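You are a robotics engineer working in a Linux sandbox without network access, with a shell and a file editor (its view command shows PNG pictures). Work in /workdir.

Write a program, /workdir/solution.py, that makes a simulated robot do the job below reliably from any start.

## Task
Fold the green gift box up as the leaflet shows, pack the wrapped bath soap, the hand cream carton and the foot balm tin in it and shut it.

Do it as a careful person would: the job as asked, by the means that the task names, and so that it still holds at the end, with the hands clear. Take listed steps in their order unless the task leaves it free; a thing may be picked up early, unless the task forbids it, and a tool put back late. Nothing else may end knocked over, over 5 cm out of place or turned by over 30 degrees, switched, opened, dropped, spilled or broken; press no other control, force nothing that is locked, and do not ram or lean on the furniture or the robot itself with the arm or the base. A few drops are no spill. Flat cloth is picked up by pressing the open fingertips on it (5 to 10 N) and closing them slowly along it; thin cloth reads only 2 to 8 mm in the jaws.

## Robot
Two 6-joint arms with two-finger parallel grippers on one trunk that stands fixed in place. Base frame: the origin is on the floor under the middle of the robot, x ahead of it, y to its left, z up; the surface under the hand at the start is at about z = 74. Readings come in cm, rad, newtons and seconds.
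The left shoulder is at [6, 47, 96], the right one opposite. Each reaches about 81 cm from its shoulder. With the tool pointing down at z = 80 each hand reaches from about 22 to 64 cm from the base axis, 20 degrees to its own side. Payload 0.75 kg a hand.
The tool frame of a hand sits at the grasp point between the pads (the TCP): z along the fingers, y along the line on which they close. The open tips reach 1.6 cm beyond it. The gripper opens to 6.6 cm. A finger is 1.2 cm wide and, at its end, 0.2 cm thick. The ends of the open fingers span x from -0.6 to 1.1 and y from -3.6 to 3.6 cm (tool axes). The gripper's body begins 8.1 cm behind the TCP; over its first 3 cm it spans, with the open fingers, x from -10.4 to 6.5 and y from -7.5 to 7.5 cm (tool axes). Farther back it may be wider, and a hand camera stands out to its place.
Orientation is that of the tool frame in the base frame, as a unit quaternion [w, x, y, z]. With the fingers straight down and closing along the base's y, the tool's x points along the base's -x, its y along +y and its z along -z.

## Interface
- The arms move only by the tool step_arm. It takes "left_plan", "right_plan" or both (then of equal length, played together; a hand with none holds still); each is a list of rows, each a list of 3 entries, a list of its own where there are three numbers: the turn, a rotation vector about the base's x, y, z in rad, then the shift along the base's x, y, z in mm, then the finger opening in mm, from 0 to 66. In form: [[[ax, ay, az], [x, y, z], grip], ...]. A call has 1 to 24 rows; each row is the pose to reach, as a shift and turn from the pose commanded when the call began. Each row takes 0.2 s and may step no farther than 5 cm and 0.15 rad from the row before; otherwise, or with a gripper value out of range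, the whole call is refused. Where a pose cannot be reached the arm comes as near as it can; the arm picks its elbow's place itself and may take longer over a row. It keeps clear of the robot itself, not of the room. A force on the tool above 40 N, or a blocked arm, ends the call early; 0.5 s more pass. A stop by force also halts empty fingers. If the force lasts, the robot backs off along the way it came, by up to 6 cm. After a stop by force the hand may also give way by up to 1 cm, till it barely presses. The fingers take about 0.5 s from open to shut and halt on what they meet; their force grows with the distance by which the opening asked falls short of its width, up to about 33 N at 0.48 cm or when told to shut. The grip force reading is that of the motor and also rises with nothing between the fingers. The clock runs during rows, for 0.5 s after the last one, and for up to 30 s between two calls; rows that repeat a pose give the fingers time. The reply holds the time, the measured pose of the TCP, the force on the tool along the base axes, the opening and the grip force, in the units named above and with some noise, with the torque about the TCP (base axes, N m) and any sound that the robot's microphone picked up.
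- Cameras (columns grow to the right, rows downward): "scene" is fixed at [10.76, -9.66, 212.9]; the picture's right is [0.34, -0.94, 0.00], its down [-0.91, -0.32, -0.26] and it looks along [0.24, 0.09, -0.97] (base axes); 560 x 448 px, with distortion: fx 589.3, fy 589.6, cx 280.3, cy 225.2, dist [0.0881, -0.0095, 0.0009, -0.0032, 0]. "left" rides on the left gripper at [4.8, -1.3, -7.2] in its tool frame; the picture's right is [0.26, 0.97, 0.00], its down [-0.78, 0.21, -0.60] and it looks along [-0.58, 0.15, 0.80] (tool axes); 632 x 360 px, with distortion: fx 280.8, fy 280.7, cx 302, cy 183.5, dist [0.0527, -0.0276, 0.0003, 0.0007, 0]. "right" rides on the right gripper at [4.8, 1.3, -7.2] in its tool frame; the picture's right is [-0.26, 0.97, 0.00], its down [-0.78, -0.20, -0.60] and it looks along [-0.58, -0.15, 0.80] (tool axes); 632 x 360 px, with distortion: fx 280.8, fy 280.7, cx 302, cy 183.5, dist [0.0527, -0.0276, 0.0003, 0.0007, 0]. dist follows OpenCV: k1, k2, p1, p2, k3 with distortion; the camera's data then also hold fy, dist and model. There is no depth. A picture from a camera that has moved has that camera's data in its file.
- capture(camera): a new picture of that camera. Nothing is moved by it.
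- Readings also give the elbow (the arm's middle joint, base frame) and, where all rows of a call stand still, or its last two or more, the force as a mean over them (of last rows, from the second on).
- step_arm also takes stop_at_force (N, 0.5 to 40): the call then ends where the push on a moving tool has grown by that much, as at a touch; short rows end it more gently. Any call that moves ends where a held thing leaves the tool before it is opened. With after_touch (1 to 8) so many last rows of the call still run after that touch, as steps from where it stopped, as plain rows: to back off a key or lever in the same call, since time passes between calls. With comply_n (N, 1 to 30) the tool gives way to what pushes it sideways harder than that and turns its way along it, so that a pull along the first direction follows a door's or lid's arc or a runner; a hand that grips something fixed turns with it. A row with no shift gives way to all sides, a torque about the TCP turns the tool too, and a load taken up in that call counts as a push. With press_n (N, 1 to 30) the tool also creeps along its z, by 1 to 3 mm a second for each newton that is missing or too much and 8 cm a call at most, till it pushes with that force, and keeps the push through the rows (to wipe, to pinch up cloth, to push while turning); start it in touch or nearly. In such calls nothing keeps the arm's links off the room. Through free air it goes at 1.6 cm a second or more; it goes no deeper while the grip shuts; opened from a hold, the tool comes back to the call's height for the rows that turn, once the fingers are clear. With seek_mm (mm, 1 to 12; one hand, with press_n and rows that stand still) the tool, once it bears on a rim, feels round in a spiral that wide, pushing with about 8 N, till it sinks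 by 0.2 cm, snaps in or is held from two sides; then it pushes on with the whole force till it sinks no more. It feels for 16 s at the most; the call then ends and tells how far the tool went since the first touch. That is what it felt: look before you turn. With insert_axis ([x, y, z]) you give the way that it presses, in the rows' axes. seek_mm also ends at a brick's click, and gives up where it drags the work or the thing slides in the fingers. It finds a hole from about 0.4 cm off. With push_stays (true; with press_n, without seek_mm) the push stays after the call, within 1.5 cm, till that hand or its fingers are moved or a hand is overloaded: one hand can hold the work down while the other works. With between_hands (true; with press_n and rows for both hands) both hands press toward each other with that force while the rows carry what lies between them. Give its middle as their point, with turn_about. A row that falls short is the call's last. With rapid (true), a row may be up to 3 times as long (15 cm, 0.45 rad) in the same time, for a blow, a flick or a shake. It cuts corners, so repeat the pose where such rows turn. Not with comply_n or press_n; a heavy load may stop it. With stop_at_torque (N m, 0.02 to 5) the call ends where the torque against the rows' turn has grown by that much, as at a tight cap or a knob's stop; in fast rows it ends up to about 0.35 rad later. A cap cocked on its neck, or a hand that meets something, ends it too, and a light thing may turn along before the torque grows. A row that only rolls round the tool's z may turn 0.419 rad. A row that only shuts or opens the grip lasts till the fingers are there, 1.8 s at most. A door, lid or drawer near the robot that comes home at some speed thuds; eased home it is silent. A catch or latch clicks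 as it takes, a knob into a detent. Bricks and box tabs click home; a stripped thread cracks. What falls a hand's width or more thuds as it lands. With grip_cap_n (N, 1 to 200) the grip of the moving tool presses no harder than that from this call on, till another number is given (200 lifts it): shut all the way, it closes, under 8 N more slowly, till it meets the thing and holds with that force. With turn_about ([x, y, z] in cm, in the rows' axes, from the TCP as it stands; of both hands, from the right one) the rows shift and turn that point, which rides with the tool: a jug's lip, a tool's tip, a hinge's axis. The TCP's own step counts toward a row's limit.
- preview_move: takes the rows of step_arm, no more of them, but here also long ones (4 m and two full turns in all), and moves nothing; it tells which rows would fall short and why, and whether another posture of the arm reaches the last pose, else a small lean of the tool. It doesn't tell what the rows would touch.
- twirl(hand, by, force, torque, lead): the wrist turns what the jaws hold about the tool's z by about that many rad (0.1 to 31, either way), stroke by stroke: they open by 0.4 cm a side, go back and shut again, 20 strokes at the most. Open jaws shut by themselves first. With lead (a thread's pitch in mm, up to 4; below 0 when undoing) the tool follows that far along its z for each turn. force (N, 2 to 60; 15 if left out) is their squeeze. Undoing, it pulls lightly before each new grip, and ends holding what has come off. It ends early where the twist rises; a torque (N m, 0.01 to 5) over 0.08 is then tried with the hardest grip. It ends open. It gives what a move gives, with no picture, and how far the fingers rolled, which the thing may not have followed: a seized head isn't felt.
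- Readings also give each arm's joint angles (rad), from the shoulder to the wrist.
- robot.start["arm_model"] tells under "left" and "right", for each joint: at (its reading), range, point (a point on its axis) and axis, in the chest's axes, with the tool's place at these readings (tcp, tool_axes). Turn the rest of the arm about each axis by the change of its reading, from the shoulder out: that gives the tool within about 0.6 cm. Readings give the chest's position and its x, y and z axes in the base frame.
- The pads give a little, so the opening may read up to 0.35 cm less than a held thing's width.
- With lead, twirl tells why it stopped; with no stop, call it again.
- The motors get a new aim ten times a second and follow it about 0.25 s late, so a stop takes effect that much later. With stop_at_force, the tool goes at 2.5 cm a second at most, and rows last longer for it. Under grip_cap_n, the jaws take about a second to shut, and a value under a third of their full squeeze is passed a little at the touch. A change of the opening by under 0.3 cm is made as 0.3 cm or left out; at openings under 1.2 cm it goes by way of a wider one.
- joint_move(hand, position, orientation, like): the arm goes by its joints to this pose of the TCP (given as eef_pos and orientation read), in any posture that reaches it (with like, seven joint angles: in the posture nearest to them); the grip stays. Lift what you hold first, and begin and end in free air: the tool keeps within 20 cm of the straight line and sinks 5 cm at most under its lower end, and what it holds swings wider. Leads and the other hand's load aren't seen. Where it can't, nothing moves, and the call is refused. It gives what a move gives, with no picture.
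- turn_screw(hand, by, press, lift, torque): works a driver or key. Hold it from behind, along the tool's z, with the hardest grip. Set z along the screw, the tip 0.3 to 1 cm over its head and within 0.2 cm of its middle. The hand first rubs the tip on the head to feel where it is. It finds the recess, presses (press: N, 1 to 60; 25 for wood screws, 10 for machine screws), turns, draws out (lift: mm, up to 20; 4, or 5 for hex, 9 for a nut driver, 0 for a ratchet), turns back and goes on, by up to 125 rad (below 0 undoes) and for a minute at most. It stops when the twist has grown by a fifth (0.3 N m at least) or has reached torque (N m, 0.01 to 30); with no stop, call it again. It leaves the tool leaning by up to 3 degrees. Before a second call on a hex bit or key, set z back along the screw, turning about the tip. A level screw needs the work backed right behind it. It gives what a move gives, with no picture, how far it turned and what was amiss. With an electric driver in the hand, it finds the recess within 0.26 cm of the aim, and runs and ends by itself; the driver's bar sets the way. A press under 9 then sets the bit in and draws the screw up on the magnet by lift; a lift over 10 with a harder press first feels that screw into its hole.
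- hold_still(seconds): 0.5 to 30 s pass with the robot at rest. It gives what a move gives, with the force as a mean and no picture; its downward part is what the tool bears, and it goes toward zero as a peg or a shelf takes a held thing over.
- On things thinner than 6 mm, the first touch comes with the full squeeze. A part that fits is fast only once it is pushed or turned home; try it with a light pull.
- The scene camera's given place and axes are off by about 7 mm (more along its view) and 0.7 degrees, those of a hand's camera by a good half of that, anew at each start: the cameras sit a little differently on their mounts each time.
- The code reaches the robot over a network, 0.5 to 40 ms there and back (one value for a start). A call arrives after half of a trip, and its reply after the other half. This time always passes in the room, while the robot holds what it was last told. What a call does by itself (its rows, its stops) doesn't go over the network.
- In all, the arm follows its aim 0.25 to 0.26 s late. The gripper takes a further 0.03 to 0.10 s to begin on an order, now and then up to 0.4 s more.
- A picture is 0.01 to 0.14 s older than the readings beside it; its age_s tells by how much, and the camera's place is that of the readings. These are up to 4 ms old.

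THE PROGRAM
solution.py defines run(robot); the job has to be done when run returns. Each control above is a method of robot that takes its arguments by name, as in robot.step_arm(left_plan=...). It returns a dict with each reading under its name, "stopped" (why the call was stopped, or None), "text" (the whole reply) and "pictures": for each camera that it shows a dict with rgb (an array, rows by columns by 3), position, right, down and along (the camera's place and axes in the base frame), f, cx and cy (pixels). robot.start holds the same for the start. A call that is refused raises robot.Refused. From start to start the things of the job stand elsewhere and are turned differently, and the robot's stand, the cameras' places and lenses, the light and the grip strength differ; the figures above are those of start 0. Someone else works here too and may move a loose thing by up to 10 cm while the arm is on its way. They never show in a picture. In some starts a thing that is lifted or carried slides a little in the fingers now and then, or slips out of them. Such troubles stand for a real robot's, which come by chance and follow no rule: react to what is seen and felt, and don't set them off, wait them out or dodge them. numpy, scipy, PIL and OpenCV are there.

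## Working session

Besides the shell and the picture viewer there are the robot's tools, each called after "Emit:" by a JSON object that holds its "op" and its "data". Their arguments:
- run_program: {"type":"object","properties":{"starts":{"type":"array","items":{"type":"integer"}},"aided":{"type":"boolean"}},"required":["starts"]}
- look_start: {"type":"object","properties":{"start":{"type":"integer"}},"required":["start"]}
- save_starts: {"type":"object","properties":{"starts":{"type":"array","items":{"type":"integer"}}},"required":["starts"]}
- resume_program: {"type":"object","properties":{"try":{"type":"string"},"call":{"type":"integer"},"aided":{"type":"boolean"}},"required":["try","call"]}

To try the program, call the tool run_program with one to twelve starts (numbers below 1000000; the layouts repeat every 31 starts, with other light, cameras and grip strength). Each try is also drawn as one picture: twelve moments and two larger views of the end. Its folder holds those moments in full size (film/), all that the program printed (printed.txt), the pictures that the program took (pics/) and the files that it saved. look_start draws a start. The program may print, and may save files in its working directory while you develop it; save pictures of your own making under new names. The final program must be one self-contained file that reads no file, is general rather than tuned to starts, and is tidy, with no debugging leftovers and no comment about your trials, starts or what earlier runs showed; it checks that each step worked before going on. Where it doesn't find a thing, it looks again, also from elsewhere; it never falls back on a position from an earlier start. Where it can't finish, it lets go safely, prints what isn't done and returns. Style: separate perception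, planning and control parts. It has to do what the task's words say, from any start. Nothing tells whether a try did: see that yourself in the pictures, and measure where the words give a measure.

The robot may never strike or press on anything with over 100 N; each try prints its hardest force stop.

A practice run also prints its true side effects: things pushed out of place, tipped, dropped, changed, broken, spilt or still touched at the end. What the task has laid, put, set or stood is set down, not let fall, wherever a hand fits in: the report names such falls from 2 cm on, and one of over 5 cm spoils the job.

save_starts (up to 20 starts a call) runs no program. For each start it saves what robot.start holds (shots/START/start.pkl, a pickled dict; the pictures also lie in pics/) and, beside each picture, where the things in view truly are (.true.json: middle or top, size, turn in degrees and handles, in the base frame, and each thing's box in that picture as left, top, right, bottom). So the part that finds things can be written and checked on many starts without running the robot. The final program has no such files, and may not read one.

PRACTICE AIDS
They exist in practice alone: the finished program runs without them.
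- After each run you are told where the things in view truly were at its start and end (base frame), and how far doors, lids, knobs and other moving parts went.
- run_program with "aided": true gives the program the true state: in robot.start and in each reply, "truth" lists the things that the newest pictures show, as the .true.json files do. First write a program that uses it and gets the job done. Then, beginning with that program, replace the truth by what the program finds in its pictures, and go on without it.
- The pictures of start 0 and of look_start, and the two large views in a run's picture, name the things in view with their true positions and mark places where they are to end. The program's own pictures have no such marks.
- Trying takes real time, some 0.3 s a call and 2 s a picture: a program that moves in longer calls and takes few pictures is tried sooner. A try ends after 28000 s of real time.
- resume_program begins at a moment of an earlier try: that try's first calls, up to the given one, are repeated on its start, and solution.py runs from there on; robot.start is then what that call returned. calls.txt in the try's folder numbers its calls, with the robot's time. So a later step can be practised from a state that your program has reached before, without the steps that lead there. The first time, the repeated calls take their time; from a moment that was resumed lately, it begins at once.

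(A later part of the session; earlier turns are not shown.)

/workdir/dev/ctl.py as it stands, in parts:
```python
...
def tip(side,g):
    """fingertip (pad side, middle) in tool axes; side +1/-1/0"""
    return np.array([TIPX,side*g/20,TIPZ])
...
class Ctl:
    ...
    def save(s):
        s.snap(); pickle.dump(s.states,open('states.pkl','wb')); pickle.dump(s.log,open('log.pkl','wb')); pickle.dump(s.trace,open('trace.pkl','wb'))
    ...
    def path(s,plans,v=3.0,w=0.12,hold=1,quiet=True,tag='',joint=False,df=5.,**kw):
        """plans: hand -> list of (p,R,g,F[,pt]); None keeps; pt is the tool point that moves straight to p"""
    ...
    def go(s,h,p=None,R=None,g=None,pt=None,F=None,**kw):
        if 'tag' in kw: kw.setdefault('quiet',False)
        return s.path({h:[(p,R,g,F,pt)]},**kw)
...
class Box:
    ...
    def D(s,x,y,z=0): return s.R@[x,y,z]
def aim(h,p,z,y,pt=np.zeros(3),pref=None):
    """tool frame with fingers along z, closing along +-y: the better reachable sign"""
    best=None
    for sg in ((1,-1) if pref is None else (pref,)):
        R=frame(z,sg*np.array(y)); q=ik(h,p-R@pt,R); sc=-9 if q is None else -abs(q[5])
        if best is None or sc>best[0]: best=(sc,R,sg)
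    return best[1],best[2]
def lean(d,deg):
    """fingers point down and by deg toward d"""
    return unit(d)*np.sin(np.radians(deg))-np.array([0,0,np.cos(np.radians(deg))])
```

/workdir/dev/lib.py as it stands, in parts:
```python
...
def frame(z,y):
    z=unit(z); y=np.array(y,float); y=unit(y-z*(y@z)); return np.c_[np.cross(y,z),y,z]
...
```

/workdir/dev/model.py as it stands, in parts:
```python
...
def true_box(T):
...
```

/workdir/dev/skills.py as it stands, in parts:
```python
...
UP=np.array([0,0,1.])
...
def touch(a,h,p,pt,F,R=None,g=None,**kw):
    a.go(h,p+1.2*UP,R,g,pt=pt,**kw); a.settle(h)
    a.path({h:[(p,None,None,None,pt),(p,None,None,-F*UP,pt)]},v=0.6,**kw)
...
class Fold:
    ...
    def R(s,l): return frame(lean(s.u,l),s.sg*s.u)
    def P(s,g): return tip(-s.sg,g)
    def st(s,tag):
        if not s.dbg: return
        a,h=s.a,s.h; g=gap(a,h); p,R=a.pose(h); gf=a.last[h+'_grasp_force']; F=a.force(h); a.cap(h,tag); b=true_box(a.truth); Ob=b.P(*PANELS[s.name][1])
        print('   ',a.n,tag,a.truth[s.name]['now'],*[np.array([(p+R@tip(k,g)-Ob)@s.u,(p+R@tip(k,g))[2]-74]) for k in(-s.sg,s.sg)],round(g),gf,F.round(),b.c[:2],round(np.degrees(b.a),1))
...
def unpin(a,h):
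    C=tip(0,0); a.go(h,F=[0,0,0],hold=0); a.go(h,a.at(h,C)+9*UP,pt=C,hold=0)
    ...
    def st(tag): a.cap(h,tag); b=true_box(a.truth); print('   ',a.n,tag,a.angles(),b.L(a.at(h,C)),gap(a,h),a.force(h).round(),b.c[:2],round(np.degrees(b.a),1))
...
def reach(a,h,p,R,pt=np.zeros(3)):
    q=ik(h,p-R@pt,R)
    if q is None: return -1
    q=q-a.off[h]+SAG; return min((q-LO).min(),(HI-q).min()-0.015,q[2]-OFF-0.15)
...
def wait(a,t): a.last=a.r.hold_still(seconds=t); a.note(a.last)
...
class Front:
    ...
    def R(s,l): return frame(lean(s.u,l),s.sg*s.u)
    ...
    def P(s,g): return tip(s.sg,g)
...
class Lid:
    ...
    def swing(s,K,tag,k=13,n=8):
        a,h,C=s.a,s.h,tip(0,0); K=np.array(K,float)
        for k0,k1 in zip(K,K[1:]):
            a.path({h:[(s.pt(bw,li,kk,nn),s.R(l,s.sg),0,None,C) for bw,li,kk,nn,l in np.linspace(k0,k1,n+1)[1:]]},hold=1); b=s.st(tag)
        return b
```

```bash
cd /workdir; cat dev/model.py dev/vis.py dev/view.py; cat solution.py
```

```text
from lib import *
TABLE=74.; MID=0.14
def _sym(pts): return pts+[(-x,y) for x,y in pts[::-1]]
def _mir(pts): return [(-x,y) for x,y in pts[::-1]]
_side=[(9.65,-8.32),(14.95,-8.32),(14.95,8.32),(9.65,8.32)]
_ear=[(10,8.32),(14.75,8.32),(14.75,12.4),(13.75,14.2),(10,14.2)]
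_earf=[(x,-y) for x,y in _ear[::-1]]
_wing=[(9.15,14.5),(10,14.8),(11,15.3),(12,16.6),(13,18.3),(13.55,19.5),(13.55,28.1),(9.15,29.7)]
# name: parent, point on the crease, outward direction, outline (anticlockwise)
PANELS={
 'floor':(None,(0,0),(0,0),_sym([(9.65,-8.65),(9.65,8.65)])),
 'right side':('floor',(9.65,0),(1,0),_side),'left side':('floor',(-9.65,0),(-1,0),_mir(_side)),
 'right back ear':('right side',(12.3,8.32),(0,1),_ear),'left back ear':('left side',(-12.3,8.32),(0,1),_mir(_ear)),
 'right front ear':('right side',(12.3,-8.32),(0,-1),_earf),'left front ear':('left side',(-12.3,-8.32),(0,-1),_mir(_earf)),
 'front wall':('floor',(0,-8.65),(0,-1),_sym([(9.65,-13.96),(9.65,-8.65)])),
 'wall top':('front wall',(0,-13.96),(0,-1),_sym([(9.2,-14.63),(9.2,-13.96)])),
 'inner wall':('wall top',(0,-14.63),(0,-1),_sym([(8.75,-19.65),(9.15,-14.63)])),
 'back wall':('floor',(0,8.65),(0,1),_sym([(9.65,8.65),(9.65,13.96)])),
 'lid':('back wall',(0,13.96),(0,1),_sym([(9.15,13.96),(9.15,30.28)])),
 'right lid wing':('lid',(9.15,23.5),(1,0),_wing),'left lid wing':('lid',(-9.15,23.5),(-1,0),_mir(_wing)),
 'lid flap':('lid',(0,30.28),(0,1),_sym([(8.6,30.28),(7.35,34.87)]))}
class Box:
    def __init__(s,c,a,ang=None):
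        s.c=np.r_[c[:2],TABLE]; s.a=a; s.R=Rz(a); s.ang={k:0. for k in PANELS}; s.ang.update(ang or {})
    def P(s,x,y,z=0): return s.c+s.R@[x,y,z]
    def D(s,x,y,z=0): return s.R@[x,y,z]
    def L(s,p): return s.R.T@(p-s.c)
    def frames(s):
        F={}
        for k,(par,o,u,_) in PANELS.items():
            if par is None: F[k]=(s.R,s.P(0,0,MID)); continue
            R0,t0=F[par]; R=Rv(np.array([u[1],-u[0],0.])*np.radians(s.ang[k])); o=np.r_[o,0.]
            F[k]=(R0@R,t0+R0@(o-R@o))
        return F
    def on(s,k,x,y,z=0): R,t=s.frames()[k]; return t+R@[x,y,z]
def true_box(T):
    b=T['green gift box']; n=b.get('n'); ang={k:T[k]['now'] for k in PANELS if k in T and 'now' in T[k]}
    B=Box((0,0),0,ang); A=[(0,0)]; C=[b['centre'][:2]]
    for k in ang:
        if T[k].get('n')!=n or 'wing' in k: continue
        o=np.array(PANELS[k][3]); m=(o.min(0)+o.max(0))/2
        par=PANELS[k][0]
        if par!='floor' and (par not in T or T[par].get('n')!=n): continue
        A.append(B.on(k,*m)[:2]); C.append(T[k]['centre'][:2])
    A=np.array(A);C=np.array(C); a=np.radians(b['yaw'])
    if len(A)>3:
        a2=np.angle(((C-C.mean(0))@[1,1j]*np.conj((A-A.mean(0))@[1,1j])).sum()); a=a+np.clip(a2-a,-0.009,0.009)
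    return Box(np.array(b['centre'][:2]),a,ang)
from lib import *
from scipy.optimize import least_squares
from scipy.ndimage import map_coordinates, gaussian_filter
MOUNT={'left':(np.array([4.83,-1.28,-7.2]),np.array([[0.2563,-0.7757,-0.5768],[0.9666,0.2057,0.1528],[0.0002,-0.5967,0.8025]]))}
MOUNT['right']=(MOUNT['left'][0]*[1,-1,1],MOUNT['left'][1]*np.outer([1,-1,1],[-1,1,1]))
def mkcam(pic,p,C):
    d={k:pic[k] for k in('f','fy','cx','cy','dist','rgb')}; d.update(position=p,right=C[:,0],down=C[:,1],along=C[:,2]); return d
def finger_pts(gap):
    A0=np.array([-0.14,-0.05,1.61]);A1=np.array([-1.38,0.29,-1.9]);B0=np.array([0.81,0.23,1.61]);B1=np.array([1.44,1.45,-1.4]);T=np.array([0.81,-0.04,1.61])
    cen=(A0+A1+B0+B1)/4; P=[];D=[];O=[]; o=np.array([0,gap/2,0])
    for sg in(1,-1):
        S=np.array([1,sg,1])
        for a,b,ts in [(A0,A1,np.linspace(0.06,0.95,10)),(B0,B1,np.linspace(0.06,0.8,10)),(A0,T,np.linspace(0.25,0.75,4))]:
            for t in ts: P.append((a+(b-a)*t+o)*S); D.append((b-a)*S); O.append((cen+o)*S)
    return np.array(P),np.array(D),np.array(O)
def calib_mount(h,pics,gap=6.6):
    t0,C0=MOUNT[h]; x=np.zeros(6); P,D,O=finger_pts(gap); SIG=np.r_[[0.35]*3,[0.004]*3]
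    G=[gaussian_filter(p['rgb'].astype(float).max(2),0.8) for p in pics]
    cam=lambda x:mkcam(pics[0],t0+x[:3],Rv(x[3:])@C0)
    for rng in [28,20,10,5,3,3]:
        c=cam(x); u=proj(c,P); t=proj(c,P+0.01*D)-u; n=np.c_[t[:,1],-t[:,0]]; n/=np.linalg.norm(n,axis=1)[:,None]; n*=np.sign(((u-proj(c,O))*n).sum(1))[:,None]
        k=np.arange(-rng,rng+0.01,0.5); Q=u[:,None]+k[None,:,None]*n[:,None]; M=[]
        for g in G:
            v=map_coordinates(g,[Q[...,1],Q[...,0]],order=1,mode='nearest'); gr=v[:,2:]-v[:,:-2]; j=(gr/(v[:,1:-1]+20)).argmax(1)
            ww=np.clip(gr,0,None)**2*(np.abs(np.arange(gr.shape[1])[None]-j[:,None]-0.5)<4)
            M.append((u+((ww*k[1:-1]).sum(1)/(ww.sum(1)+1e-9))[:,None]*n,gr[np.arange(len(j)),j]>5))
        r=least_squares(lambda x:np.concatenate([((proj(cam(x),P)-q)*n).sum(1)*w/0.5 for q,w in M]+[x/SIG]),x,loss='soft_l1',f_scale=2,x_scale=SIG); x=r.x
    return t0+x[:3],Rv(x[3:])@C0,np.median(np.abs(r.fun))*0.5
half=[(0,-19.65),(3.4,-19.65),None,(3.9,-19.9),(6.8,-19.9),None,(7.3,-19.65),(8.75,-19.65),(9.15,-14.6),None,(10,-14.2),(13.75,-14.2),(14.75,-12.4),(14.75,-8.6),None,(14.95,-8.3),(14.95,8.3),None,(14.75,8.6),(14.75,12.4),(13.75,14.2),(11.5,14.2),None,(12,16.6),(13,18.3),(13.55,19.5),(13.55,28.1),(9.4,29.6),None,(8.6,30.6),(7.35,34.87),(0,34.87)]
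def _outline():
    P=[];N=[]
    for a,b in zip(half,half[1:]):
        if not(a and b): continue
        a=np.array(a);b=np.array(b);L=np.linalg.norm(b-a); d=(b-a)/L
        for t in np.arange(0.35,L-0.3,0.5):
            for s in(1,-1): P.append(np.r_[(a+d*t)*[s,1],0.13]); N.append([d[1]*s,-d[0],0])
    return np.array(P),np.array(N)
OP,ON=_outline()
def green(rgb):
    f=cv2.GaussianBlur(rgb.astype(np.float32),(0,0),0.7); return (f[...,1]-f[...,0])/(f[...,1]+f[...,0]+10)
def fit_tool(pic,p,R,mount,c,a,sig=(0.6,0.06),sel=None):
    """true tool pose from the flat outline"""
    G=green(pic['rgb']); P,N=(OP,ON) if sel is None else (OP[sel(OP)],ON[sel(OP)])
    P0=P@Rz(a).T+[c[0],c[1],74]; Nw=N@Rz(a).T; h,w=G.shape; S=np.r_[[sig[0]]*3,[sig[1]]*3]
    def cam(x): Rt=Rv(x[3:])@R; return mkcam(pic,p+x[:3]+Rt@mount[0],Rt@mount[1])
    x=np.zeros(6)
    for rng in [30,20,10,5,3,3]:
        cc=cam(x); Pw=P0+np.outer(np.sign(((P0-cc['position'])*Nw).sum(1)),[0,0,0.13])
        u=proj(cc,Pw); t=proj(cc,Pw+0.01*np.cross([0,0,1],Nw))-u; n=np.c_[t[:,1],-t[:,0]]; n/=np.linalg.norm(n,axis=1)[:,None]; n*=np.sign(((proj(cc,Pw+0.01*Nw)-u)*n).sum(1))[:,None]
        d=Pw-cc['position']; ok=(u[:,0]>3)&(u[:,0]<w-4)&(u[:,1]>3)&(u[:,1]<h-4)&(d@cc['along']/np.linalg.norm(d,axis=1)>0.55)
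        k=np.arange(-rng-3,rng+3.01,0.5); Q=u[:,None]+k[None,:,None]*n[:,None]
        g=map_coordinates(G,[Q[...,1],Q[...,0]],order=1,mode='nearest')
        sc=np.minimum(g[:,:-12],-g[:,12:]); gr=g[:,5:-7]-g[:,7:-5]; j=(gr*(sc>0.07)).argmax(1); I=np.arange(len(u)); ok&=sc[I,j]>0.07
        ww=np.clip(gr,0,None)**2*(np.abs(np.arange(gr.shape[1])[None]-j[:,None])<4)
        q=u+((ww*k[6:-6]).sum(1)/(ww.sum(1)+1e-9))[:,None]*n
        if ok.sum()<10: return None
        fs=max(rng/5,0.7)
        def res(x):
            e=((proj(cam(x),Pw[ok])-q[ok])*n[ok]).sum(1)/fs; return np.r_[np.sign(e)*np.sqrt(np.log1p(e*e))*0.5,x/S]
        r=least_squares(res,x,x_scale=S); x=r.x
    sd=np.sqrt(np.diag(np.linalg.inv(r.jac.T@r.jac)))
    return dict(x=x,sd=sd,n=ok.sum(),e=np.median(np.abs(((proj(cam(x),Pw[ok])-q[ok])*n[ok]).sum(1))),cam=cam(x),pts=Pw[ok])
def truth_box(T):
    """least-squares pose of the flat blank from all part places"""
    ref={'green gift box':(0,0),'left side':(-12.31,0),'right side':(12.31,0),'front wall':(0,-11.31),'back wall':(0,11.31),'lid':(0,22.13),'inner wall':(0,-17.25),'wall top':(0,-14.3),'left front ear':(-12.3,-11.26),'right front ear':(12.3,-11.26),'left back ear':(-12.3,11.26),'right back ear':(12.3,11.26)}
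    K=[k for k in ref if k in T]; A=np.array([ref[k] for k in K]); B=np.array([T[k]['centre'][:2] for k in K])
    z=((B-B.mean(0))@[1,1j]*np.conj((A-A.mean(0))@[1,1j])).sum(); a=np.angle(z)
    return np.r_[B.mean(0)-Rz(a)[:2,:2]@A.mean(0),74.],a
import sys,pickle,cv2,numpy as np,glob
def load(run):
    d=sorted(glob.glob(f'/workdir/runs/{int(run):03d}_*'))[0]; return pickle.load(open(d+'/log.pkl','rb'))
def montage(ims,cols,scale=1,out='/workdir/tmp/v.png'):
    h=max(i.shape[0] for i in ims); w=max(i.shape[1] for i in ims)
    ims=[cv2.copyMakeBorder(i,0,h-i.shape[0],0,w-i.shape[1],cv2.BORDER_CONSTANT) for i in ims]
    while len(ims)%cols: ims.append(np.zeros_like(ims[0]))
    m=np.vstack([np.hstack(ims[i:i+cols]) for i in range(0,len(ims),cols)])
    if scale!=1: m=cv2.resize(m,None,fx=scale,fy=scale,interpolation=cv2.INTER_AREA if scale<1 else cv2.INTER_CUBIC)
    cv2.imwrite(out,m)
def bright(im,g=0.7): return (255*(im/255.)**g).astype(np.uint8)
if __name__=='__main__':
    L=load(sys.argv[1]); sel=eval(sys.argv[2]) if len(sys.argv)>2 else None
    cols=int(sys.argv[3]) if len(sys.argv)>3 else 3; sc=float(sys.argv[4]) if len(sys.argv)>4 else 1
    ims=[]
    for i,e in enumerate(L):
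        if sel is not None and i not in sel: continue
        im=e['pic']['rgb'][:,:,::-1]
        if e['cam']!='scene': im=im[::-1,::-1]
        im=bright(im.copy()); cv2.putText(im,f"{i} #{e['n']} {e['cam']} {e['tag']}",(4,18),0,0.6,(0,255,255),2); ims.append(im)
    montage(ims,cols,sc)
import sys; sys.path.insert(0,'/workdir/dev')
from skills import *
def run(robot):
  a=Ctl(robot,('056',554)); h='right'; o='left'; C=tip(0,0)
  try:
    B=true_box(a.truth)
    f=Fold(a,o,B,'right lid wing',0,4.4); f.come(); f.cycle(153); rise(a,o,86); B=f.B
    print('FLAP',a.n)
    f=Fold(a,o,B,'lid flap',0,4.6); f.come(); f.cycle(168,hold=3); rise(a,o,86); B=f.B
    print('LID',a.n)
    l=Lid(a,B); pin(a,h,B,[(0,1),(0,3)],[(B.P(0,20,22),DOWN,30)])
    b=l.lift(); l.behind(b); bw=b.ang['back wall']
    l.swing([(bw,b.ang['lid'],13,2.6,55),(55,10,13,0.5,55),(90,14,13,0.2,50)],'up'); wait(a,2)
    l.swing([(90,14,13,0.2,50),(45,4,13,0.2,55)],'back'); unpin(a,h); park(a,h); l.st('end')
  finally: a.save()
```

```bash
cd /workdir; cat dev/skills.py
```

```text
from ctl import *
from model import *
UP=np.array([0,0,1.])
def look(a,tag='',cam='scene'):
    a.cap(cam,tag); B=true_box(a.truth); print(f'  #{a.n} {tag}:',a.angles() if tag not in PANELS else B.ang[tag],'| box',B.c[:2],round(np.degrees(B.a),1),a.truth['green gift box']['centre'][2],a.truth['green gift box']['tilt']); return B
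def gap(a,h): return a.last[h+'_finger_gap']*10
def rise(a,h,z=86,g=None):
    p=a.goal[h][0]
    if p[2]<z: a.go(h,np.r_[p[:2],z],g=g,quiet=True,hold=0)
def park(a,h):
    rise(a,h,88); s=1 if h=='left' else -1
    a.go(h,[33,s*42,100],rot('z',0)@DOWN,66,joint=True,quiet=True,v=4.5,hold=0)
def touch(a,h,p,pt,F,R=None,g=None,**kw):
    a.go(h,p+1.2*UP,R,g,pt=pt,**kw); a.settle(h)
    a.path({h:[(p,None,None,None,pt),(p,None,None,-F*UP,pt)]},v=0.6,**kw)
def drag(a,h,B,B2,at=(0,0),press=8):
    p=B.P(*at,0.3); d=unit((p-SH[h])*[1,1,0]); far=max(np.linalg.norm((b.P(*at)-SH[h])[:2]) for b in(B,B2)); L=np.clip((far-52)*2.2,0,40)
    R,_=aim(h,p,lean(d,L),np.cross(UP,d)); t=tip(0,0)
    a.go(h,p+8*UP,R,66,pt=t,joint=True); touch(a,h,p,t,press)
    p0=a.at(h,t); T=B2.R@B.R.T; want=B2.P(*B.L(p0)); m=(want-p0)*[1,1,0]
    a.go(h,want,T@R,pt=t,F=-press*UP+unit(m)*press*0.5,v=1.2,w=0.04,tag='drag')
    a.go(h,a.at(h,t)+UP*1.5,pt=t,F=[0,0,0],v=1,hold=0); rise(a,h)
class Fold:
    def __init__(s,a,h,B,name,along,r,dbg=True):
        s.a,s.h,s.name,s.r,s.along,s.dbg=a,h,name,r,along,dbg; s.set(B)
        _,s.sg=aim(h,s.O+3*s.u,-UP,s.u)
    def set(s,B):
        _,o,u,_=PANELS[s.name]; s.B=B; s.O=B.P(*o)+B.D(abs(u[1]),abs(u[0]))*s.along; s.u=B.D(*u); s.th=np.radians(B.ang[s.name])
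    def R(s,l): return frame(lean(s.u,l),s.sg*s.u)
    def P(s,g): return tip(-s.sg,g)
    def st(s,tag):
        if not s.dbg: return
        a,h=s.a,s.h; g=gap(a,h); p,R=a.pose(h); gf=a.last[h+'_grasp_force']; F=a.force(h); a.cap(h,tag); b=true_box(a.truth); Ob=b.P(*PANELS[s.name][1])
        print('   ',a.n,tag,a.truth[s.name]['now'],*[np.array([(p+R@tip(k,g)-Ob)@s.u,(p+R@tip(k,g))[2]-74]) for k in(-s.sg,s.sg)],round(g),gf,F.round(),b.c[:2],round(np.degrees(b.a),1))
    def look(s): s.set(look(s.a,s.name,s.h))
    def come(s): s.a.go(s.h,s.O-0.7*s.u+9*UP,s.R(0),66,pt=s.P(66),joint=True)
    def lift(s,tilt=42,dmax=2.6,press=16,cap=10):
        a,h,u,r,th,P=s.a,s.h,s.u,s.r,s.th,s.P; l0=-2.5 if th<0.1 else 3.
        d=min(6.6-r*np.cos(th)-0.55,dmax if th>0.15 else 1.0)
        touch(a,h,s.O-d*u+0.3*UP,P(66),press,R=s.R(l0),g=66,grip_cap_n=200 if th<0.1 else cap)
        if th<0.1: a.mem.setdefault('zb',{})[h]=a.at(h,tip(s.sg,66))[2]-74
        g=(d+r*np.cos(th))*10
        a.go(h,g=g-3,hold=2); s.st('shut'); g=gap(a,h); q=a.at(h,P(g)); hh=r*np.sin(th)-(d+r*np.cos(th))*np.sin(np.radians(l0))*(l0>0)
        d=np.clip(g/10-r*np.cos(th)-0.1,0.2,3.5); rows=[(q,None,g-15,None,P(g-2))]*3
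        for l in np.linspace(l0,tilt,15):
            k=min((hh+d*np.sin(np.radians(l)))/r,0.85); g=min(g,(d*np.cos(np.radians(l))+r*np.sqrt(1-k*k))*10)
            rows.append((q,s.R(l),max(g-15,0),-press*UP-2*u,P(g-3)))
        a.path({h:rows},hold=2,grip_cap_n=cap); s.st('tilt'); g=gap(a,h); q=a.at(h,P(g))
        a.path({h:[(q,s.R(10),None,-8*UP,P(g+4)),(q+0.7*UP,None,None,[0,0,0],P(g+4)),(None,None,66)]},hold=0,df=8,w=0.1,v=2); s.look()
    def cycle(s,end,tilt=48,press=18,cap=15,hold=1.5):
        a,h,u,r,th,P=s.a,s.h,s.u,s.r,s.th,s.P; l0=-2.5 if th<0.1 else 2.; rad=np.radians
        ex=r*np.cos(th)+0.14*np.sin(th); d=min(6.6-ex-0.5,0.8*r)
        touch(a,h,s.O-d*u+(0.28+zb(a,h))*UP,P(66),6,R=s.R(l0),g=66,grip_cap_n=cap); q=a.at(h,P(66))
        if th<0.1: a.mem['zb'][h]=q[2]-74.28
        d=(s.O-q)@u; g=(d+ex)*10
        a.path({h:[(q,None,66,-press*UP,P(66))]+[(q,None,x,None,P(max(x,g))) for x in np.r_[np.arange(62,g-6,-4.),g-7]]},hold=3,df=7); s.st('shut')
        g=gap(a,h); q=a.at(h,P(g)); d=g/10+0.08-ex; hh=r*np.sin(th)-g/10*np.sin(rad(l0))*(l0>0)-d*np.sin(rad(l0))*0; rows=[]
        for l in np.linspace(l0,tilt,14)[1:]:
            al=np.arcsin(min((hh+d*np.sin(rad(l)))/r,np.sin(rad(max(62,np.degrees(th))))))
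            g=(d*np.cos(rad(l))+r*np.cos(al)+0.14*np.sin(al))*10; rows.append((q,s.R(l),g-np.interp(np.degrees(al),[45,62],[7,0]),None,P(g)))
        goal=min(end,tilt+90+(d>0.62*r)*30)
        if al>rad(52):
            ge=10*(d*np.cos(rad(tilt))+r*np.cos(rad(goal-tilt))+0.14) if goal<=tilt+90 else 10*(d*np.sin(rad(180-goal))/np.sin(rad(180-goal+tilt))+0.15)
            rows+=[(q,None,x,None,P(x)) for x in np.r_[np.arange(g-3.5,ge+3,-3.5),ge]]; 
        print('    d',round(d,2),'al',round(np.degrees(al)),'g',round(rows[-1][2],1))
        a.path({h:rows},hold=2,grip_cap_n=cap if th<0.8 else 25)
        if hold: wait(a,hold)
        s.st('top'); g=gap(a,h); q=a.at(h,P(g)); gs=np.linspace(g+4,66,8); ls=np.interp(gs,[g,(g+66)/2,66],[tilt,tilt-8,5])
        a.path({h:[(q,s.R(l),x,-12*UP,P(x)) for x,l in zip(gs,ls)]+[(q,None,None,[0,0,0],P(66)),(q+1.0*UP,None,None,None,P(66))]},hold=0,df=7); s.look()
    def grip(s,tilt=43,press=10,wait=2):
        a,h,u,r,th,P=s.a,s.h,s.u,s.r,s.th,s.P; d=0.5
        touch(a,h,s.O-d*u+0.3*UP,P(66),press,R=s.R(2),g=66,grip_cap_n=30); q=a.at(h,P(66))
        g0=(d+r*np.cos(th))*10+5
        a.path({h:[(q,None,x,None,P(x+3)) for x in np.r_[np.arange(60,g0,-6.),np.arange(g0,0,-4.),0]]},hold=2); s.st('shut')
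        q=a.at(h,P(gap(a,h)))
        a.go(h,q,s.R(tilt),pt=P(3),F=-press*UP,w=0.08,hold=1)
        if wait: a.last=a.r.hold_still(seconds=wait); a.note(a.last)
        s.st('tilt'); q=a.at(h,P(3))
        a.path({h:[(q,s.R(0),None,-3*UP,P(3)),(q+0.8*UP,None,None,[0,0,0],P(3)),(None,None,40)]},hold=0); s.look()
    def over(s,end=160,wait=2,depth=1.3):
        a,h,u,r,th=s.a,s.h,s.u,s.r,s.th; k=r-depth; zb=a.mem['zb'][h]; C=tip(0,0); Q=lambda g:tip(s.sg,g)
        E=lambda t,n=0:s.O+(k*np.cos(t)+n*np.sin(t))*u+(k*np.sin(t)-n*np.cos(t)+0.14+zb)*UP
        top=E(np.pi/2); x=r*np.cos(th)*0.5
        a.go(h,top+x*u,s.R(0),45,pt=C); a.settle(h)
        a.path({h:[(top+x*u,None,20,None,C),(top,None,0,None,C),(top,None,0,-3*UP,C)]},hold=3,grip_cap_n=200); s.st('shut')
        F=lambda t:(-UP-0.25*u)*np.interp(np.degrees(t),[90,135,165],[6,15,22])*s.r/4.4*0+(-UP-0.25*u)*np.interp(np.degrees(t),[90,135,165],[6,14,19])
        e=np.radians(min(end,136))
        a.path({h:[(E(t),s.R(min(np.degrees(t)-88,47)),0,F(t),C) for t in np.linspace(1.62,e,12)]},hold=1); s.st('arc')
        ang=lambda:180-np.degrees(np.arcsin(np.clip((a.at(h,Q(gap(a,h)))[2]-74-zb-0.26)/k,0,1)))
        if end>137:
            a.go(h,None,None,12,pt=Q(3),hold=1); q=a.at(h,Q(12)); o=(q-E(e,0.14))*[1,1,0]; s.st('loose')
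            a.path({h:[(E(t,0.14)+o,None,12,F(t),Q(12)) for t in np.linspace(e,np.radians(end),6)]},hold=1)
            for i in range(4):
                print('   est',ang(),a.force(h))
                if ang()>end-2 or np.linalg.norm(a.force(h))>32: break
                a.go(h,F=a.F[h]+(-UP-0.25*u)*min((end-ang())*0.5,5),hold=1)
        if wait: a.last=a.r.hold_still(seconds=wait); a.note(a.last)
        s.st('end'); g=12 if end>137 else 0; o=(a.at(h,C)-E(np.radians(end)))*[1,1,0]*0
        a.path({h:[(E(t),s.R(min(np.degrees(t)-90,47)),g,F(t)*(t-1.57)/(np.radians(end)-1.57),C) for t in np.linspace(np.radians(end),1.57,10)]+[(None,None,40)]},hold=1); s.look()

def zb(a,h): return a.mem['zb'].get(h,0.)
def carry(a,h,B,c,yaw=0,name='left side',along=4):
    B2=Box(c,np.radians(yaw)); sx=1 if 'right' in name else -1; C=tip(0,0); l=min(B.ang[name],90)-90
    p=B.on(name,sx*(9.65+3.8),along)+zb(a,h)*UP; u=B.D(sx,0); R,_=aim(h,p,lean(u,l),u)
    a.go(h,p+5*UP,R,30,pt=C,joint=True); a.go(h,p,pt=C,v=1.5); a.settle(h); a.go(h,g=0,hold=2,grip_cap_n=200)
    p=B2.P(*B.L(a.at(h,C))); R=B2.R@B.R.T@a.pose(h)[1]
    a.go(h,p+0.3*UP,R,pt=C,v=1.5,w=0.06); a.go(h,p,pt=C); a.settle(h); a.go(h,g=30); rise(a,h,86); return look(a,'carried',h)
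def pin(a,h,B,x,y,N=22,L=35,z=0.3):
    p=B.P(x,y,z+zb(a,h)); d=B.D(0,1 if h=='right' else -1); d=unit(d+0.6*unit((p-SH[h])*[1,1,0])); C=tip(0,0)
    R=frame(lean(d,L),np.cross(UP,d)); R=R if R[2,0]<0 else frame(lean(d,L),-np.cross(UP,d))
    a.go(h,p+8*UP,R,0,pt=C,joint=True); touch(a,h,p,C,N); print('  pin',h,B.L(a.at(h,C)),a.force(h))
def unpin(a,h):
    C=tip(0,0); a.go(h,F=[0,0,0],hold=0); a.go(h,a.at(h,C)+9*UP,pt=C,hold=0)
def ear(a,h,B,name,end=162,k=3.9,depth=1.7,wait=0):
    sx=1 if 'right' in name else -1; sy=1 if 'back' in name else -1; C=tip(0,0)
    z=5.1+0.14-depth+zb(a,h); O=B.P(sx*9.65,sy*8.32,z); th=np.radians(B.ang[name])
    D=lambda t:B.D(-sx*np.sin(t),sy*np.cos(t)); Nn=lambda t:B.D(sx*np.cos(t),sy*np.sin(t)); e=np.radians(end); best=None
    for L in (0,5,10,15):
      for sg in (1,-1):
        R=lambda t,sg=sg,L=L:frame(lean((O-SH[h])*[1,1,0],L),sg*Nn(t))
        ts=np.linspace(th,e,12); m=min(margin(h,O+k*D(t)-R(t)@C,R(t)) for t in ts)
        if m>0.03 and np.abs(np.diff([ik(h,O+k*D(t)-R(t)@C,R(t))[5] for t in ts])).max()<1:
            sc=min(m,0.3)+0.1*min(-R(t)[0,0] for t in ts)
            if best is None or sc>best[0]: best=(sc,R,L)
      if best: break
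    R=best[1]; p=B.on(name,sx*(9.65+5.1-depth/2),sy*(8.32+k)); p[2]=O[2]
    def st(tag): a.cap(h,tag); b=true_box(a.truth); print('   ',a.n,tag,a.angles(),b.L(a.at(h,C)),gap(a,h),a.force(h).round(),b.c[:2],round(np.degrees(b.a),1))
    a.go(h,p+4*UP,R(th),30,pt=C,joint=True); a.go(h,p,pt=C,v=1.5); a.settle(h)
    a.go(h,O+k*D(th),None,0,pt=C,hold=2,grip_cap_n=200)
    a.path({h:[(O+k*D(t),R(t),0,None,C) for t in np.arange(th,e,0.11)]+[(O+k*D(e),R(e),0,None,C)]},hold=2)
    if wait: a.last=a.r.hold_still(seconds=wait); a.note(a.last)
    st('end')
    a.path({h:[(O+k*D(t),R(t),0,None,C) for t in np.linspace(e,1.57,12)]+[(None,None,25),(O+k*D(1.57)+4*UP,None,25,None,C)]})
    return look(a,name,h)
def balls(h,p,R,g):
    y=g/20; m=-1 if h=='left' else 1
    S=[(-0.2,k,-8.5,2.4) for k in(-5.8,-2,2,5.8)]+[(-8.7,0,-11.6,3.5),(-4.5,0,-12,2),(4.9,1.3*m,-8.2,1.7),(-0.6,0,-12,3.6),(-0.6,0,-16,3.6),(0,0,-20.5,3.4)]
    for k in(-1,1): S+=[(-0.2,k*(y+1.6),-5,2.8),(0,k*(y+0.9),-1.9,1.7),(0.3,k*(y+0.3),0.6,0.9)]
    S=np.array(S); P=p+S[:,:3]@R.T; _,_,e,w=fk(h,ik(h,p,R),True)
    return np.vstack([np.c_[P,S[:,3]]]+[np.r_[w+(e-w)*t,3.2] for t in(0.15,0.3,0.45)])
def apart(A,B): return (np.linalg.norm(A[:,None,:3]-B[None,:,:3],axis=2)-A[:,None,3]-B[None,:,3]).min()
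def reach(a,h,p,R,pt=np.zeros(3)):
    q=ik(h,p-R@pt,R)
    if q is None: return -1
    q=q-a.off[h]+SAG; return min((q-LO).min(),(HI-q).min()-0.015,q[2]-OFF-0.15)
def pin(a,h,B,spots,avoid,N=22):
    C=tip(0,0); best=None; o='left' if h=='right' else 'right'; A=np.vstack([balls(o,*x) for x in avoid])
    for x,y in spots:
      p=B.P(x,y,0.3+zb(a,h))
      for az in(-20,0,20):
        d=rot('z',az)@B.D(0,1 if h=='right' else -1)
        for L in(20,30):
          for roll in range(0,360,45):
            R=frame(lean(d,L),np.cross(UP,d))@rot('z',roll)
            if reach(a,h,p,R,C)<0.08 or reach(a,h,p+8*UP,R,C)<0.05: continue
            S=balls(h,p-R@C,R,0); far=np.linalg.norm(S[:,:3]-p,axis=1)>4; l=np.array([B.L(x) for x in S[far,:3]]); r=S[far,3]
            walls=np.where((np.abs(l[:,1])<10.5+r)&(np.abs(l[:,0])>3.5-r),5.6,0.5)
            if (l[:,2]-r*0.75-walls).min()<0 or (S[:,0]-S[:,3])[S[:,2]<90].min()<18: continue
            sc=min(apart(S,A),4)-0.1*abs(x)-0.002*abs(az)-0.1*abs(ik(h,p-R@C,R)[5])
            if best is None or sc>best[0]: best=(sc,p,R,(x,y,az,L,roll,round(apart(S,A),1)))
    _,p,R,info=best
    a.go(h,p+8*UP,R,0,pt=C,joint=True); touch(a,h,p,C,N); print('  pin',h,info,B.L(a.at(h,C)),a.force(h))
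def wait(a,t): a.last=a.r.hold_still(seconds=t); a.note(a.last)
def shift(a,h,name,c,yaw,z=0):
    t=a.truth[name]; C=tip(0,0); p=np.r_[t['centre'][:2],74.45]; d=rot('z',t['yaw']+90)[:,0]; q=np.r_[c,74.45+z]
    if 'tin' in name: d=rot('z',yaw+90)[:,0]
    best=None
    for L in(0,10,20,30):
      for sg in(1,-1):
        for k in(0,180):
          R=frame(lean(np.cross(UP,d)*np.sign(np.cross(UP,d)@(p-SH[h])),L),sg*d); R2=rot('z',(yaw+k-t['yaw'])*('tin' not in name))@R
          m=min(reach(a,h,p,R,C),reach(a,h,q,R2,C),reach(a,h,q+8*UP,R2,C),0.3)
          if m>0.04:
            sc=m-0.05*abs(ik(h,p,R)[5]-ik(h,q,R2)[5])
            if best is None or sc>best[0]: best=(sc,R,R2)
      if best: break
    _,R,R2=best
    a.go(h,p+9*UP,R,66,pt=C,joint=True); a.go(h,p+2.5*UP,pt=C); a.settle(h); a.go(h,p,pt=C,v=1); a.go(h,g=0,grip_cap_n=12,hold=5,tag='grasp')
    a.go(h,p+9*UP,pt=C,hold=0); a.go(h,q+8*UP,R2,pt=C,joint=True); a.go(h,q+1.5*UP,pt=C); a.settle(h); a.go(h,q,pt=C,v=0.7); a.go(h,g=min(gap(a,h)+14,66)); a.go(h,q+9*UP,pt=C,hold=0,grip_cap_n=200)
class Front:
    def __init__(s,a,B,X=0):
        s.a,s.B,s.X,s.h=a,B,X,'right'; s.u=B.D(0,1); _,s.sg=aim(s.h,B.P(X,-10,3),lean(s.u,30),s.u); s.z=a.mem.get('zf',0.1)
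    def R(s,l): return frame(lean(s.u,l),s.sg*s.u)
    def Q(s,g): return tip(-s.sg,g)
    def P(s,g): return tip(s.sg,g)
    def W(s,y,k): return s.B.P(s.X,y,k+s.z)
    def st(s,tag):
        a,h=s.a,s.h; a.cap(h,tag); b=true_box(a.truth); T=a.truth; g=gap(a,h)
        print('   ',a.n,tag,[round(T[k]['now'],1) for k in('front wall','wall top','inner wall')],round(T['left side']['now']),round(T['left front ear']['now']),(Box((0,0),0,b.ang).on('inner wall',0,-19.9)-[0,0,74])[1:],b.L(a.at(h,s.Q(g)))[1:].round(1),b.L(a.at(h,s.P(g)))[1:].round(1),round(g),a.last[h+'_grasp_force'],a.force(h).round(),b.c[:2],round(np.degrees(b.a),1))
    def lift(s):
        a,h,u,Q,W=s.a,s.h,s.u,s.Q,s.W
        p=W(-20.6,0); a.go(h,p+6*UP,s.R(20),66,pt=Q(66),joint=True); touch(a,h,p,Q(66),4); s.z=a.mem['zf']=a.at(h,Q(66))[2]-74
        a.go(h,W(-19.55,0),pt=Q(66),F=-2*UP+8*u,v=0.4,df=2)
        def arc(t):
            t=np.radians(t); y,k=-14.3-5.3*np.cos(t),5.3*np.sin(t); d=unit([-8.65-y,-k*0.7])
            return (W(y,k),None,None,s.B.D(0,*d)*9,Q(66))
        a.path({h:[arc(t) for t in np.r_[np.arange(2,26,2.5),np.arange(27,59,3)]]},hold=5); s.st('arc')
        a.path({h:[(None,None,None,[0,0,0]),(W(-21,3),None,None,None,Q(66)),(W(-21.5,1.5),s.R(42),45,None,Q(45)),(W(-20.5,0.2),None,None,None,Q(45))]}); a.settle(h); s.st('low')
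    def take(s):
        a,h,u,Q,W=s.a,s.h,s.u,s.Q,s.W
        a.path({h:[(W(-18.6,0.25),None,None,None,Q(45)),(W(-17.1,3),None,None,4*UP+2*u,Q(45))]},v=0.6)
        a.path({h:[(W(-17.1,3.2),None,g,None,Q(g+2)) for g in (36,27,18,9,0)]},hold=3,grip_cap_n=200); s.st('grip')
    def crease(s,top=100):
        a,h,u=s.a,s.h,s.u
        def pt(fw,be,r):
            d=lambda t:np.array([-np.cos(np.radians(t)),np.sin(np.radians(t))]); return np.array([-8.65,0.14])+5.3*d(fw)+0.67*d(fw+be/2)+r*d(fw+be)
        def held(fw,be,Fy,Fz): return (s.W(*pt(fw,be,3.6)),s.R(np.clip(90-fw-be,-20,42)),0,Fy*u-Fz*UP,tip(0,0))
        def via(f,K,tag,n=7,**kw):
            K=np.array(K,float)
            for k0,k1 in zip(K,K[1:]):
                a.path({h:[f(*(k0+(k1-k0)*t)) for t in np.linspace(1/n,1,n)]},**kw); s.st(tag)
        via(held,[(15,30,2,-3),(8,60,6,2),(3,90,8,3),(0,top,10,3)],'held',hold=2); wait(a,2)
        via(held,[(0,88,0,0),(25,75,2,-5),(55,58,4,-5),(25,75,0,0)],'raise',hold=1)
        a.go(h,g=40); a.go(h,a.goal[h][0]-4*a.goal[h][1][:,2]); s.st('free')
    def roll(s):
        a,h,u,P,Q,W=s.a,s.h,s.u,s.P,s.Q,s.W
        def pose(y,k,L,g,Fy,Fz): return (W(y,k),s.R(L),g,Fy*u-Fz*UP,Q(g))
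        a.path({h:[pose(-21,9,40,48,0,0),pose(-18.5,2,56,48,0,0)]}); a.settle(h)
        K=np.array([(-18.5,2,56,48,0,0),(-14.5,2,56,48,2,0),(-11.6,3,56,48,5,-2),(-9.1,4.2,52,52,9,0),(-9.1,3.8,30,48,7,4),(-9.05,3.3,15,41,4,9),(-9,2.6,5,27,4,6),(-9,2.2,-5,12,4,2)])
        for k0,k1 in zip(K,K[1:]):
            a.path({h:[pose(*(k0+(k1-k0)*t)) for t in np.linspace(0.2,1,5)]},grip_cap_n=200); s.st('roll')
            if a.last['stopped'] or a.truth['front wall']['now']>95: return
    def pinch(s):
        a,h=s.a,s.h
        for L in(-12,0):
            a.go(h,s.W(-8.85+gap(a,h)/20,2.2),s.R(L),0,pt=tip(0,0),F=2*s.u,hold=3,tag='pinch'); s.st('pinch')
    def seat(s):
        a,h,o,B,C=s.a,s.h,'left',s.B,tip(0,0); A=balls(h,*a.goal[h],30); best=None
        for x in(-7.5,-6,-4.5):
          p=B.P(x,-8.25,5.8+zb(a,o))
          for az in range(-30,61,15):
            d=rot('z',az)@B.D(0,-1)
            for L in(30,40,50):
              for roll in range(0,360,15):
                R=frame(lean(d,L),np.cross(UP,d))@rot('z',roll)
                if reach(a,o,p,R,C)<0.08: continue
                S=balls(o,p-R@C,R,0)
                if (S[:,0]-S[:,3])[S[:,2]<92].min()<18: continue
                sc=min(apart(S,A),4)-0.03*L-0.3*abs(ik(o,p-R@C,R)[5]-a.qread(o)[5])
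                if best is None or sc>best[0]: best=(sc,p,R,(x,az,L,roll,apart(S,A)))
        _,p,R,info=best; print(info)
        unpin(a,o); a.go(o,a.goal[o][0]+7*s.u,hold=0); a.go(o,p+3*UP+12*s.u,R,pt=C,joint=True); a.go(o,p+1*UP,pt=C); a.settle(o)
        for N in(8,16,26):
            a.go(o,p,pt=C,F=-N*UP,v=0.6,hold=2,tag='top'); print(B.L(a.at(o,C))); s.st('top')
class Lid:
    def __init__(s,a,B): s.a,s.B,s.h=a,B,'left'; s.u=B.D(0,1)
    def st(s,tag,cam='scene'):
        a=s.a; a.cap(cam,tag); b=true_box(a.truth); T=a.truth; C=tip(0,0)
        print('   ',a.n,tag,[round(T[k]['now'],1) for k in('back wall','lid','lid flap','left lid wing','right lid wing')],(b.L(b.on('lid flap',0,34.87)))[1:].round(1),*[(b.L(a.at(h,C))[1:].round(1).tolist(),a.force(h).round().tolist()) for h in H],b.c[:2],round(np.degrees(b.a),1),T['green gift box']['tilt']); return b
    def pt(s,bw,lid,k,n=0,x=0):
        b=Box(s.B.c,s.B.a,{'back wall':bw,'lid':lid}); return b.on('lid',x,13.96+k,-n)+zb(s.a,s.h)*UP
    def R(s,l,sg): return frame(lean(-s.u,l),sg*s.u)
    def lift(s,top=52):
        a,h,B,C=s.a,s.h,s.B,tip(0,0); fl=B.ang['lid flap']
        def pose(t):
            b=Box(B.c,B.a,{'back wall':t*0.85,'lid':t*0.2,'lid flap':fl}); return b.on('lid flap',0,30.28+2.8)+zb(a,h)*UP,s.R(max(90-fl-t*1.05,-35),sg)
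        _,sg=aim(h,B.P(0,30,3),-UP,s.u); p,R=pose(0)
        a.go(h,p+5*UP,R,30,pt=C,joint=True); a.go(h,p,pt=C,v=1.5); a.settle(h); a.go(h,g=0,hold=2,grip_cap_n=200)
        a.path({h:[(*pose(t),0,None,C) for t in np.linspace(0,top,14)]},hold=1); wait(a,1.5); s.st('lifted')
        a.path({h:[(*pose(t),0,None,C) for t in np.linspace(top,top*0.45,8)]+[(None,None,35)]},hold=1); a.go(h,a.goal[h][0]-4*a.goal[h][1][:,2]); return s.st('rest')
    def behind(s,b,k=13):
        a,h,C=s.a,s.h,tip(0,0); s.B=b; bw,li=b.ang['back wall'],b.ang['lid']; p=s.pt(bw,li,k,2.6 if bw<40 else 1.5)
        R,s.sg=aim(h,p,lean(-s.u,55),s.u); q=p-R[:,2]*6+s.u*1.5
        a.go(h,s.pt(bw,li,16.3)+9*UP+7*s.u,R,0,pt=C,joint=True); a.go(h,q,pt=C); a.go(h,p,pt=C,v=1.5); s.st('behind')
    def swing(s,K,tag,k=13,n=8):
        a,h,C=s.a,s.h,tip(0,0); K=np.array(K,float)
        for k0,k1 in zip(K,K[1:]):
            a.path({h:[(s.pt(bw,li,kk,nn),s.R(l,s.sg),0,None,C) for bw,li,kk,nn,l in np.linspace(k0,k1,n+1)[1:]]},hold=1); b=s.st(tag)
        return b
```

```bash
cd /workdir; ls tmp pics | head -80; ls runs | tail -8; ls runs/057_start26 runs/057_start26/film; cat runs/057_start26/printed.txt | tail -30
```

```text
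pics:

tmp:
a.py
err.pkl
fing.py
hand.py
k.py
outl.py
scenes0.png
scenes1.png
scenes2.png
v.png
050_start26
051_start26
052_start26
053_start26
054_start26
055_start26
056_start26
057_start26
runs/057_start26:
calls.txt
film
film.png
log.pkl
pics
printed.txt
solution.py
states.pkl
trace.pkl

runs/057_start26/film:
00_631s.png
01_669s.png
02_746s.png
03_786s.png
04_829s.png
05_891s.png
06_915s.png
07_926s.png
08_928s.png
09_931s.png
10_942s.png
11_942s.png
    562 shut 79.6 [-3.46  0.54] [0.54 0.63] 40 1.8 [ 0.  0. 24.] [36.9  1. ] 2.8
    d 2.95 al 77 g 15.3
    565 top 154.5 [-3.59  0.55] [-2.66  1.64] 14 0.2 [-1. -1. 19.] [37.2  1. ] 2.3
  #567 right lid wing: 87.4 | box [37.   1.3] 2.3 74.2 0
FLAP 568
    574 shut 77.6 [-3.61  0.51] [0.71 0.64] 43 0.9 [-0. -0. 19.] [37.   1.4] 2.4
    d 3.2 al 77 g 9.2
    577 top 167.2 [-3.67  0.79] [-3.16  1.36] 8 22.2 [ 1.  3. 27.] [36.9  1.7] 2.6
  #579 lid flap: 97.3 | box [36.9  1.7] 2.5 74.2 0
LID 580
  pin right (0, 1, 0, 30, 90, np.float64(16.4)) [-0.1   0.84  0.72] [ 0.1 -0.2 30.3]
    595 lifted [19.1, 40.6, 66.9, 91.6, 87.4] [19.2 19.7] ([20.1, 18.4], [-3.0, 7.0, 1.0]) ([0.7, 0.6], [-0.0, -0.0, 31.0]) [36.9  1.7] 3.0 0
    598 rest [2.1, 13.7, 93.2, 91.6, 87.4] [28.2  9.1] ([24.9, 14.6], [0.0, 0.0, -3.0]) ([0.7, 0.6], [-2.0, -1.0, 32.0]) [36.8  1.7] 3.0 0
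    602 behind [2.1, 13.7, 93.2, 91.6, 87.4] [28.2  9.1] ([27.5, 1.5], [-2.0, 0.0, 3.0]) ([0.7, 0.6], [-1.0, -2.0, 31.0]) [36.9  1.7] 3.0 0
    604 up [26.2, 43.2, 93.2, 91.6, 87.4] [14.8 19.1] ([18.2, 16.4], [-0.0, 2.0, -2.0]) ([0.7, 0.6], [-1.0, -4.0, 32.0]) [36.9  1.7] 3.0 1
    606 up [59.0, 50.5, 93.2, 91.6, 87.4] [ 1.7 18.3] ([6.4, 18.3], [-4.0, 4.0, 1.0]) ([0.7, 0.6], [-1.0, -2.0, 31.0]) [36.9  1.7] 3.0 1
    609 back [28.0, 25.8, 93.2, 91.6, 87.4] [19.1 18.3] ([21.5, 13.5], [2.0, -0.0, 1.0]) ([0.7, 0.6], [-1.0, -1.0, 32.0]) [36.9  1.7] 3.0 0
    614 end [28.6, 25.9, 93.2, 91.6, 87.3] [18.9 18.4] ([21.3, 13.5], [1.0, -0.0, 2.0]) ([-43.5, 24.5], [3.0, 1.0, 1.0]) [36.9  1.9] 3.0 0
```

View /workdir/start0/pics/000_scene.png

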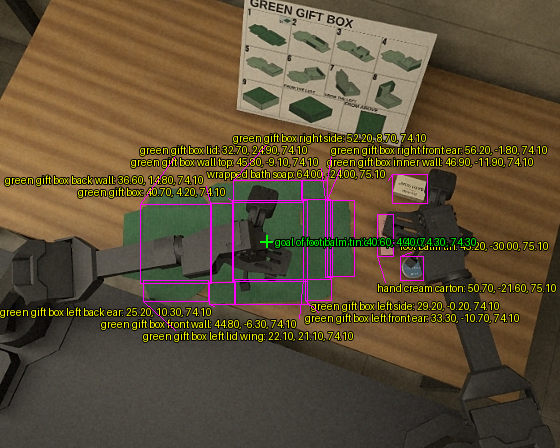

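```bash
cd /workdir; cat > solution.py <<'E'
import sys; sys.path.insert(0,'/workdir/dev')
from skills import *
def run(robot):
  a=Ctl(robot,('057',609)); h='right'; o='left'; C=tip(0,0)
  try:
    B=true_box(a.truth); l=Lid(a,B); _,l.sg=aim(o,B.P(0,20,10),lean(-l.u,55),l.u)
    print(l.R(55,l.sg),a.goal[o][1])
    l.swing([(28,26,13,0.2,55),(50,35,11,0.2,57),(65,35,7,0.2,57),(90,28,6,0.2,50)],'up'); wait(a,3)
    l.swing([(90,28,6,0.2,50),(50,22,7,1.2,55)],'back'); unpin(a,h); b=l.st('rest'); l.B=b
    print('PIN',a.n)
    p=b.P(0,-8.45,5.7); R=frame(lean(l.u,35),b.D(1,0)); R=R if R[2,0]>0 else R@rot('z',180)
    if reach(a,h,p,R,C)<0.05: R=R@rot('z',180)
    pt=np.array([0.81 if R[2,0]<0 else -0.14,0,1.6])
    a.go(h,p+6*UP,R,12,pt=pt,joint=True); touch(a,h,p,pt,15); l.st('pin')
    print('CLOSE',a.n)
    l.swing([(50,22,7,1.2,55),(90,28,7,0.2,50),(90,50,7.5,0.2,35),(90,68,8,0.2,25),(90,76,8,0.2,20),(90,84,8,0.2,15),(90,92,8,0.2,15)],'close',n=5)
    a.go(o,F=-8*UP,tag='press'); l.st('pressed'); a.go(o,F=-15*UP,tag='press'); l.st('pressed')
    unpin(a,o); l.st('free'); unpin(a,h); wait(a,5); l.st('free')
  finally: a.save()
E
```

```text
(no output)
```

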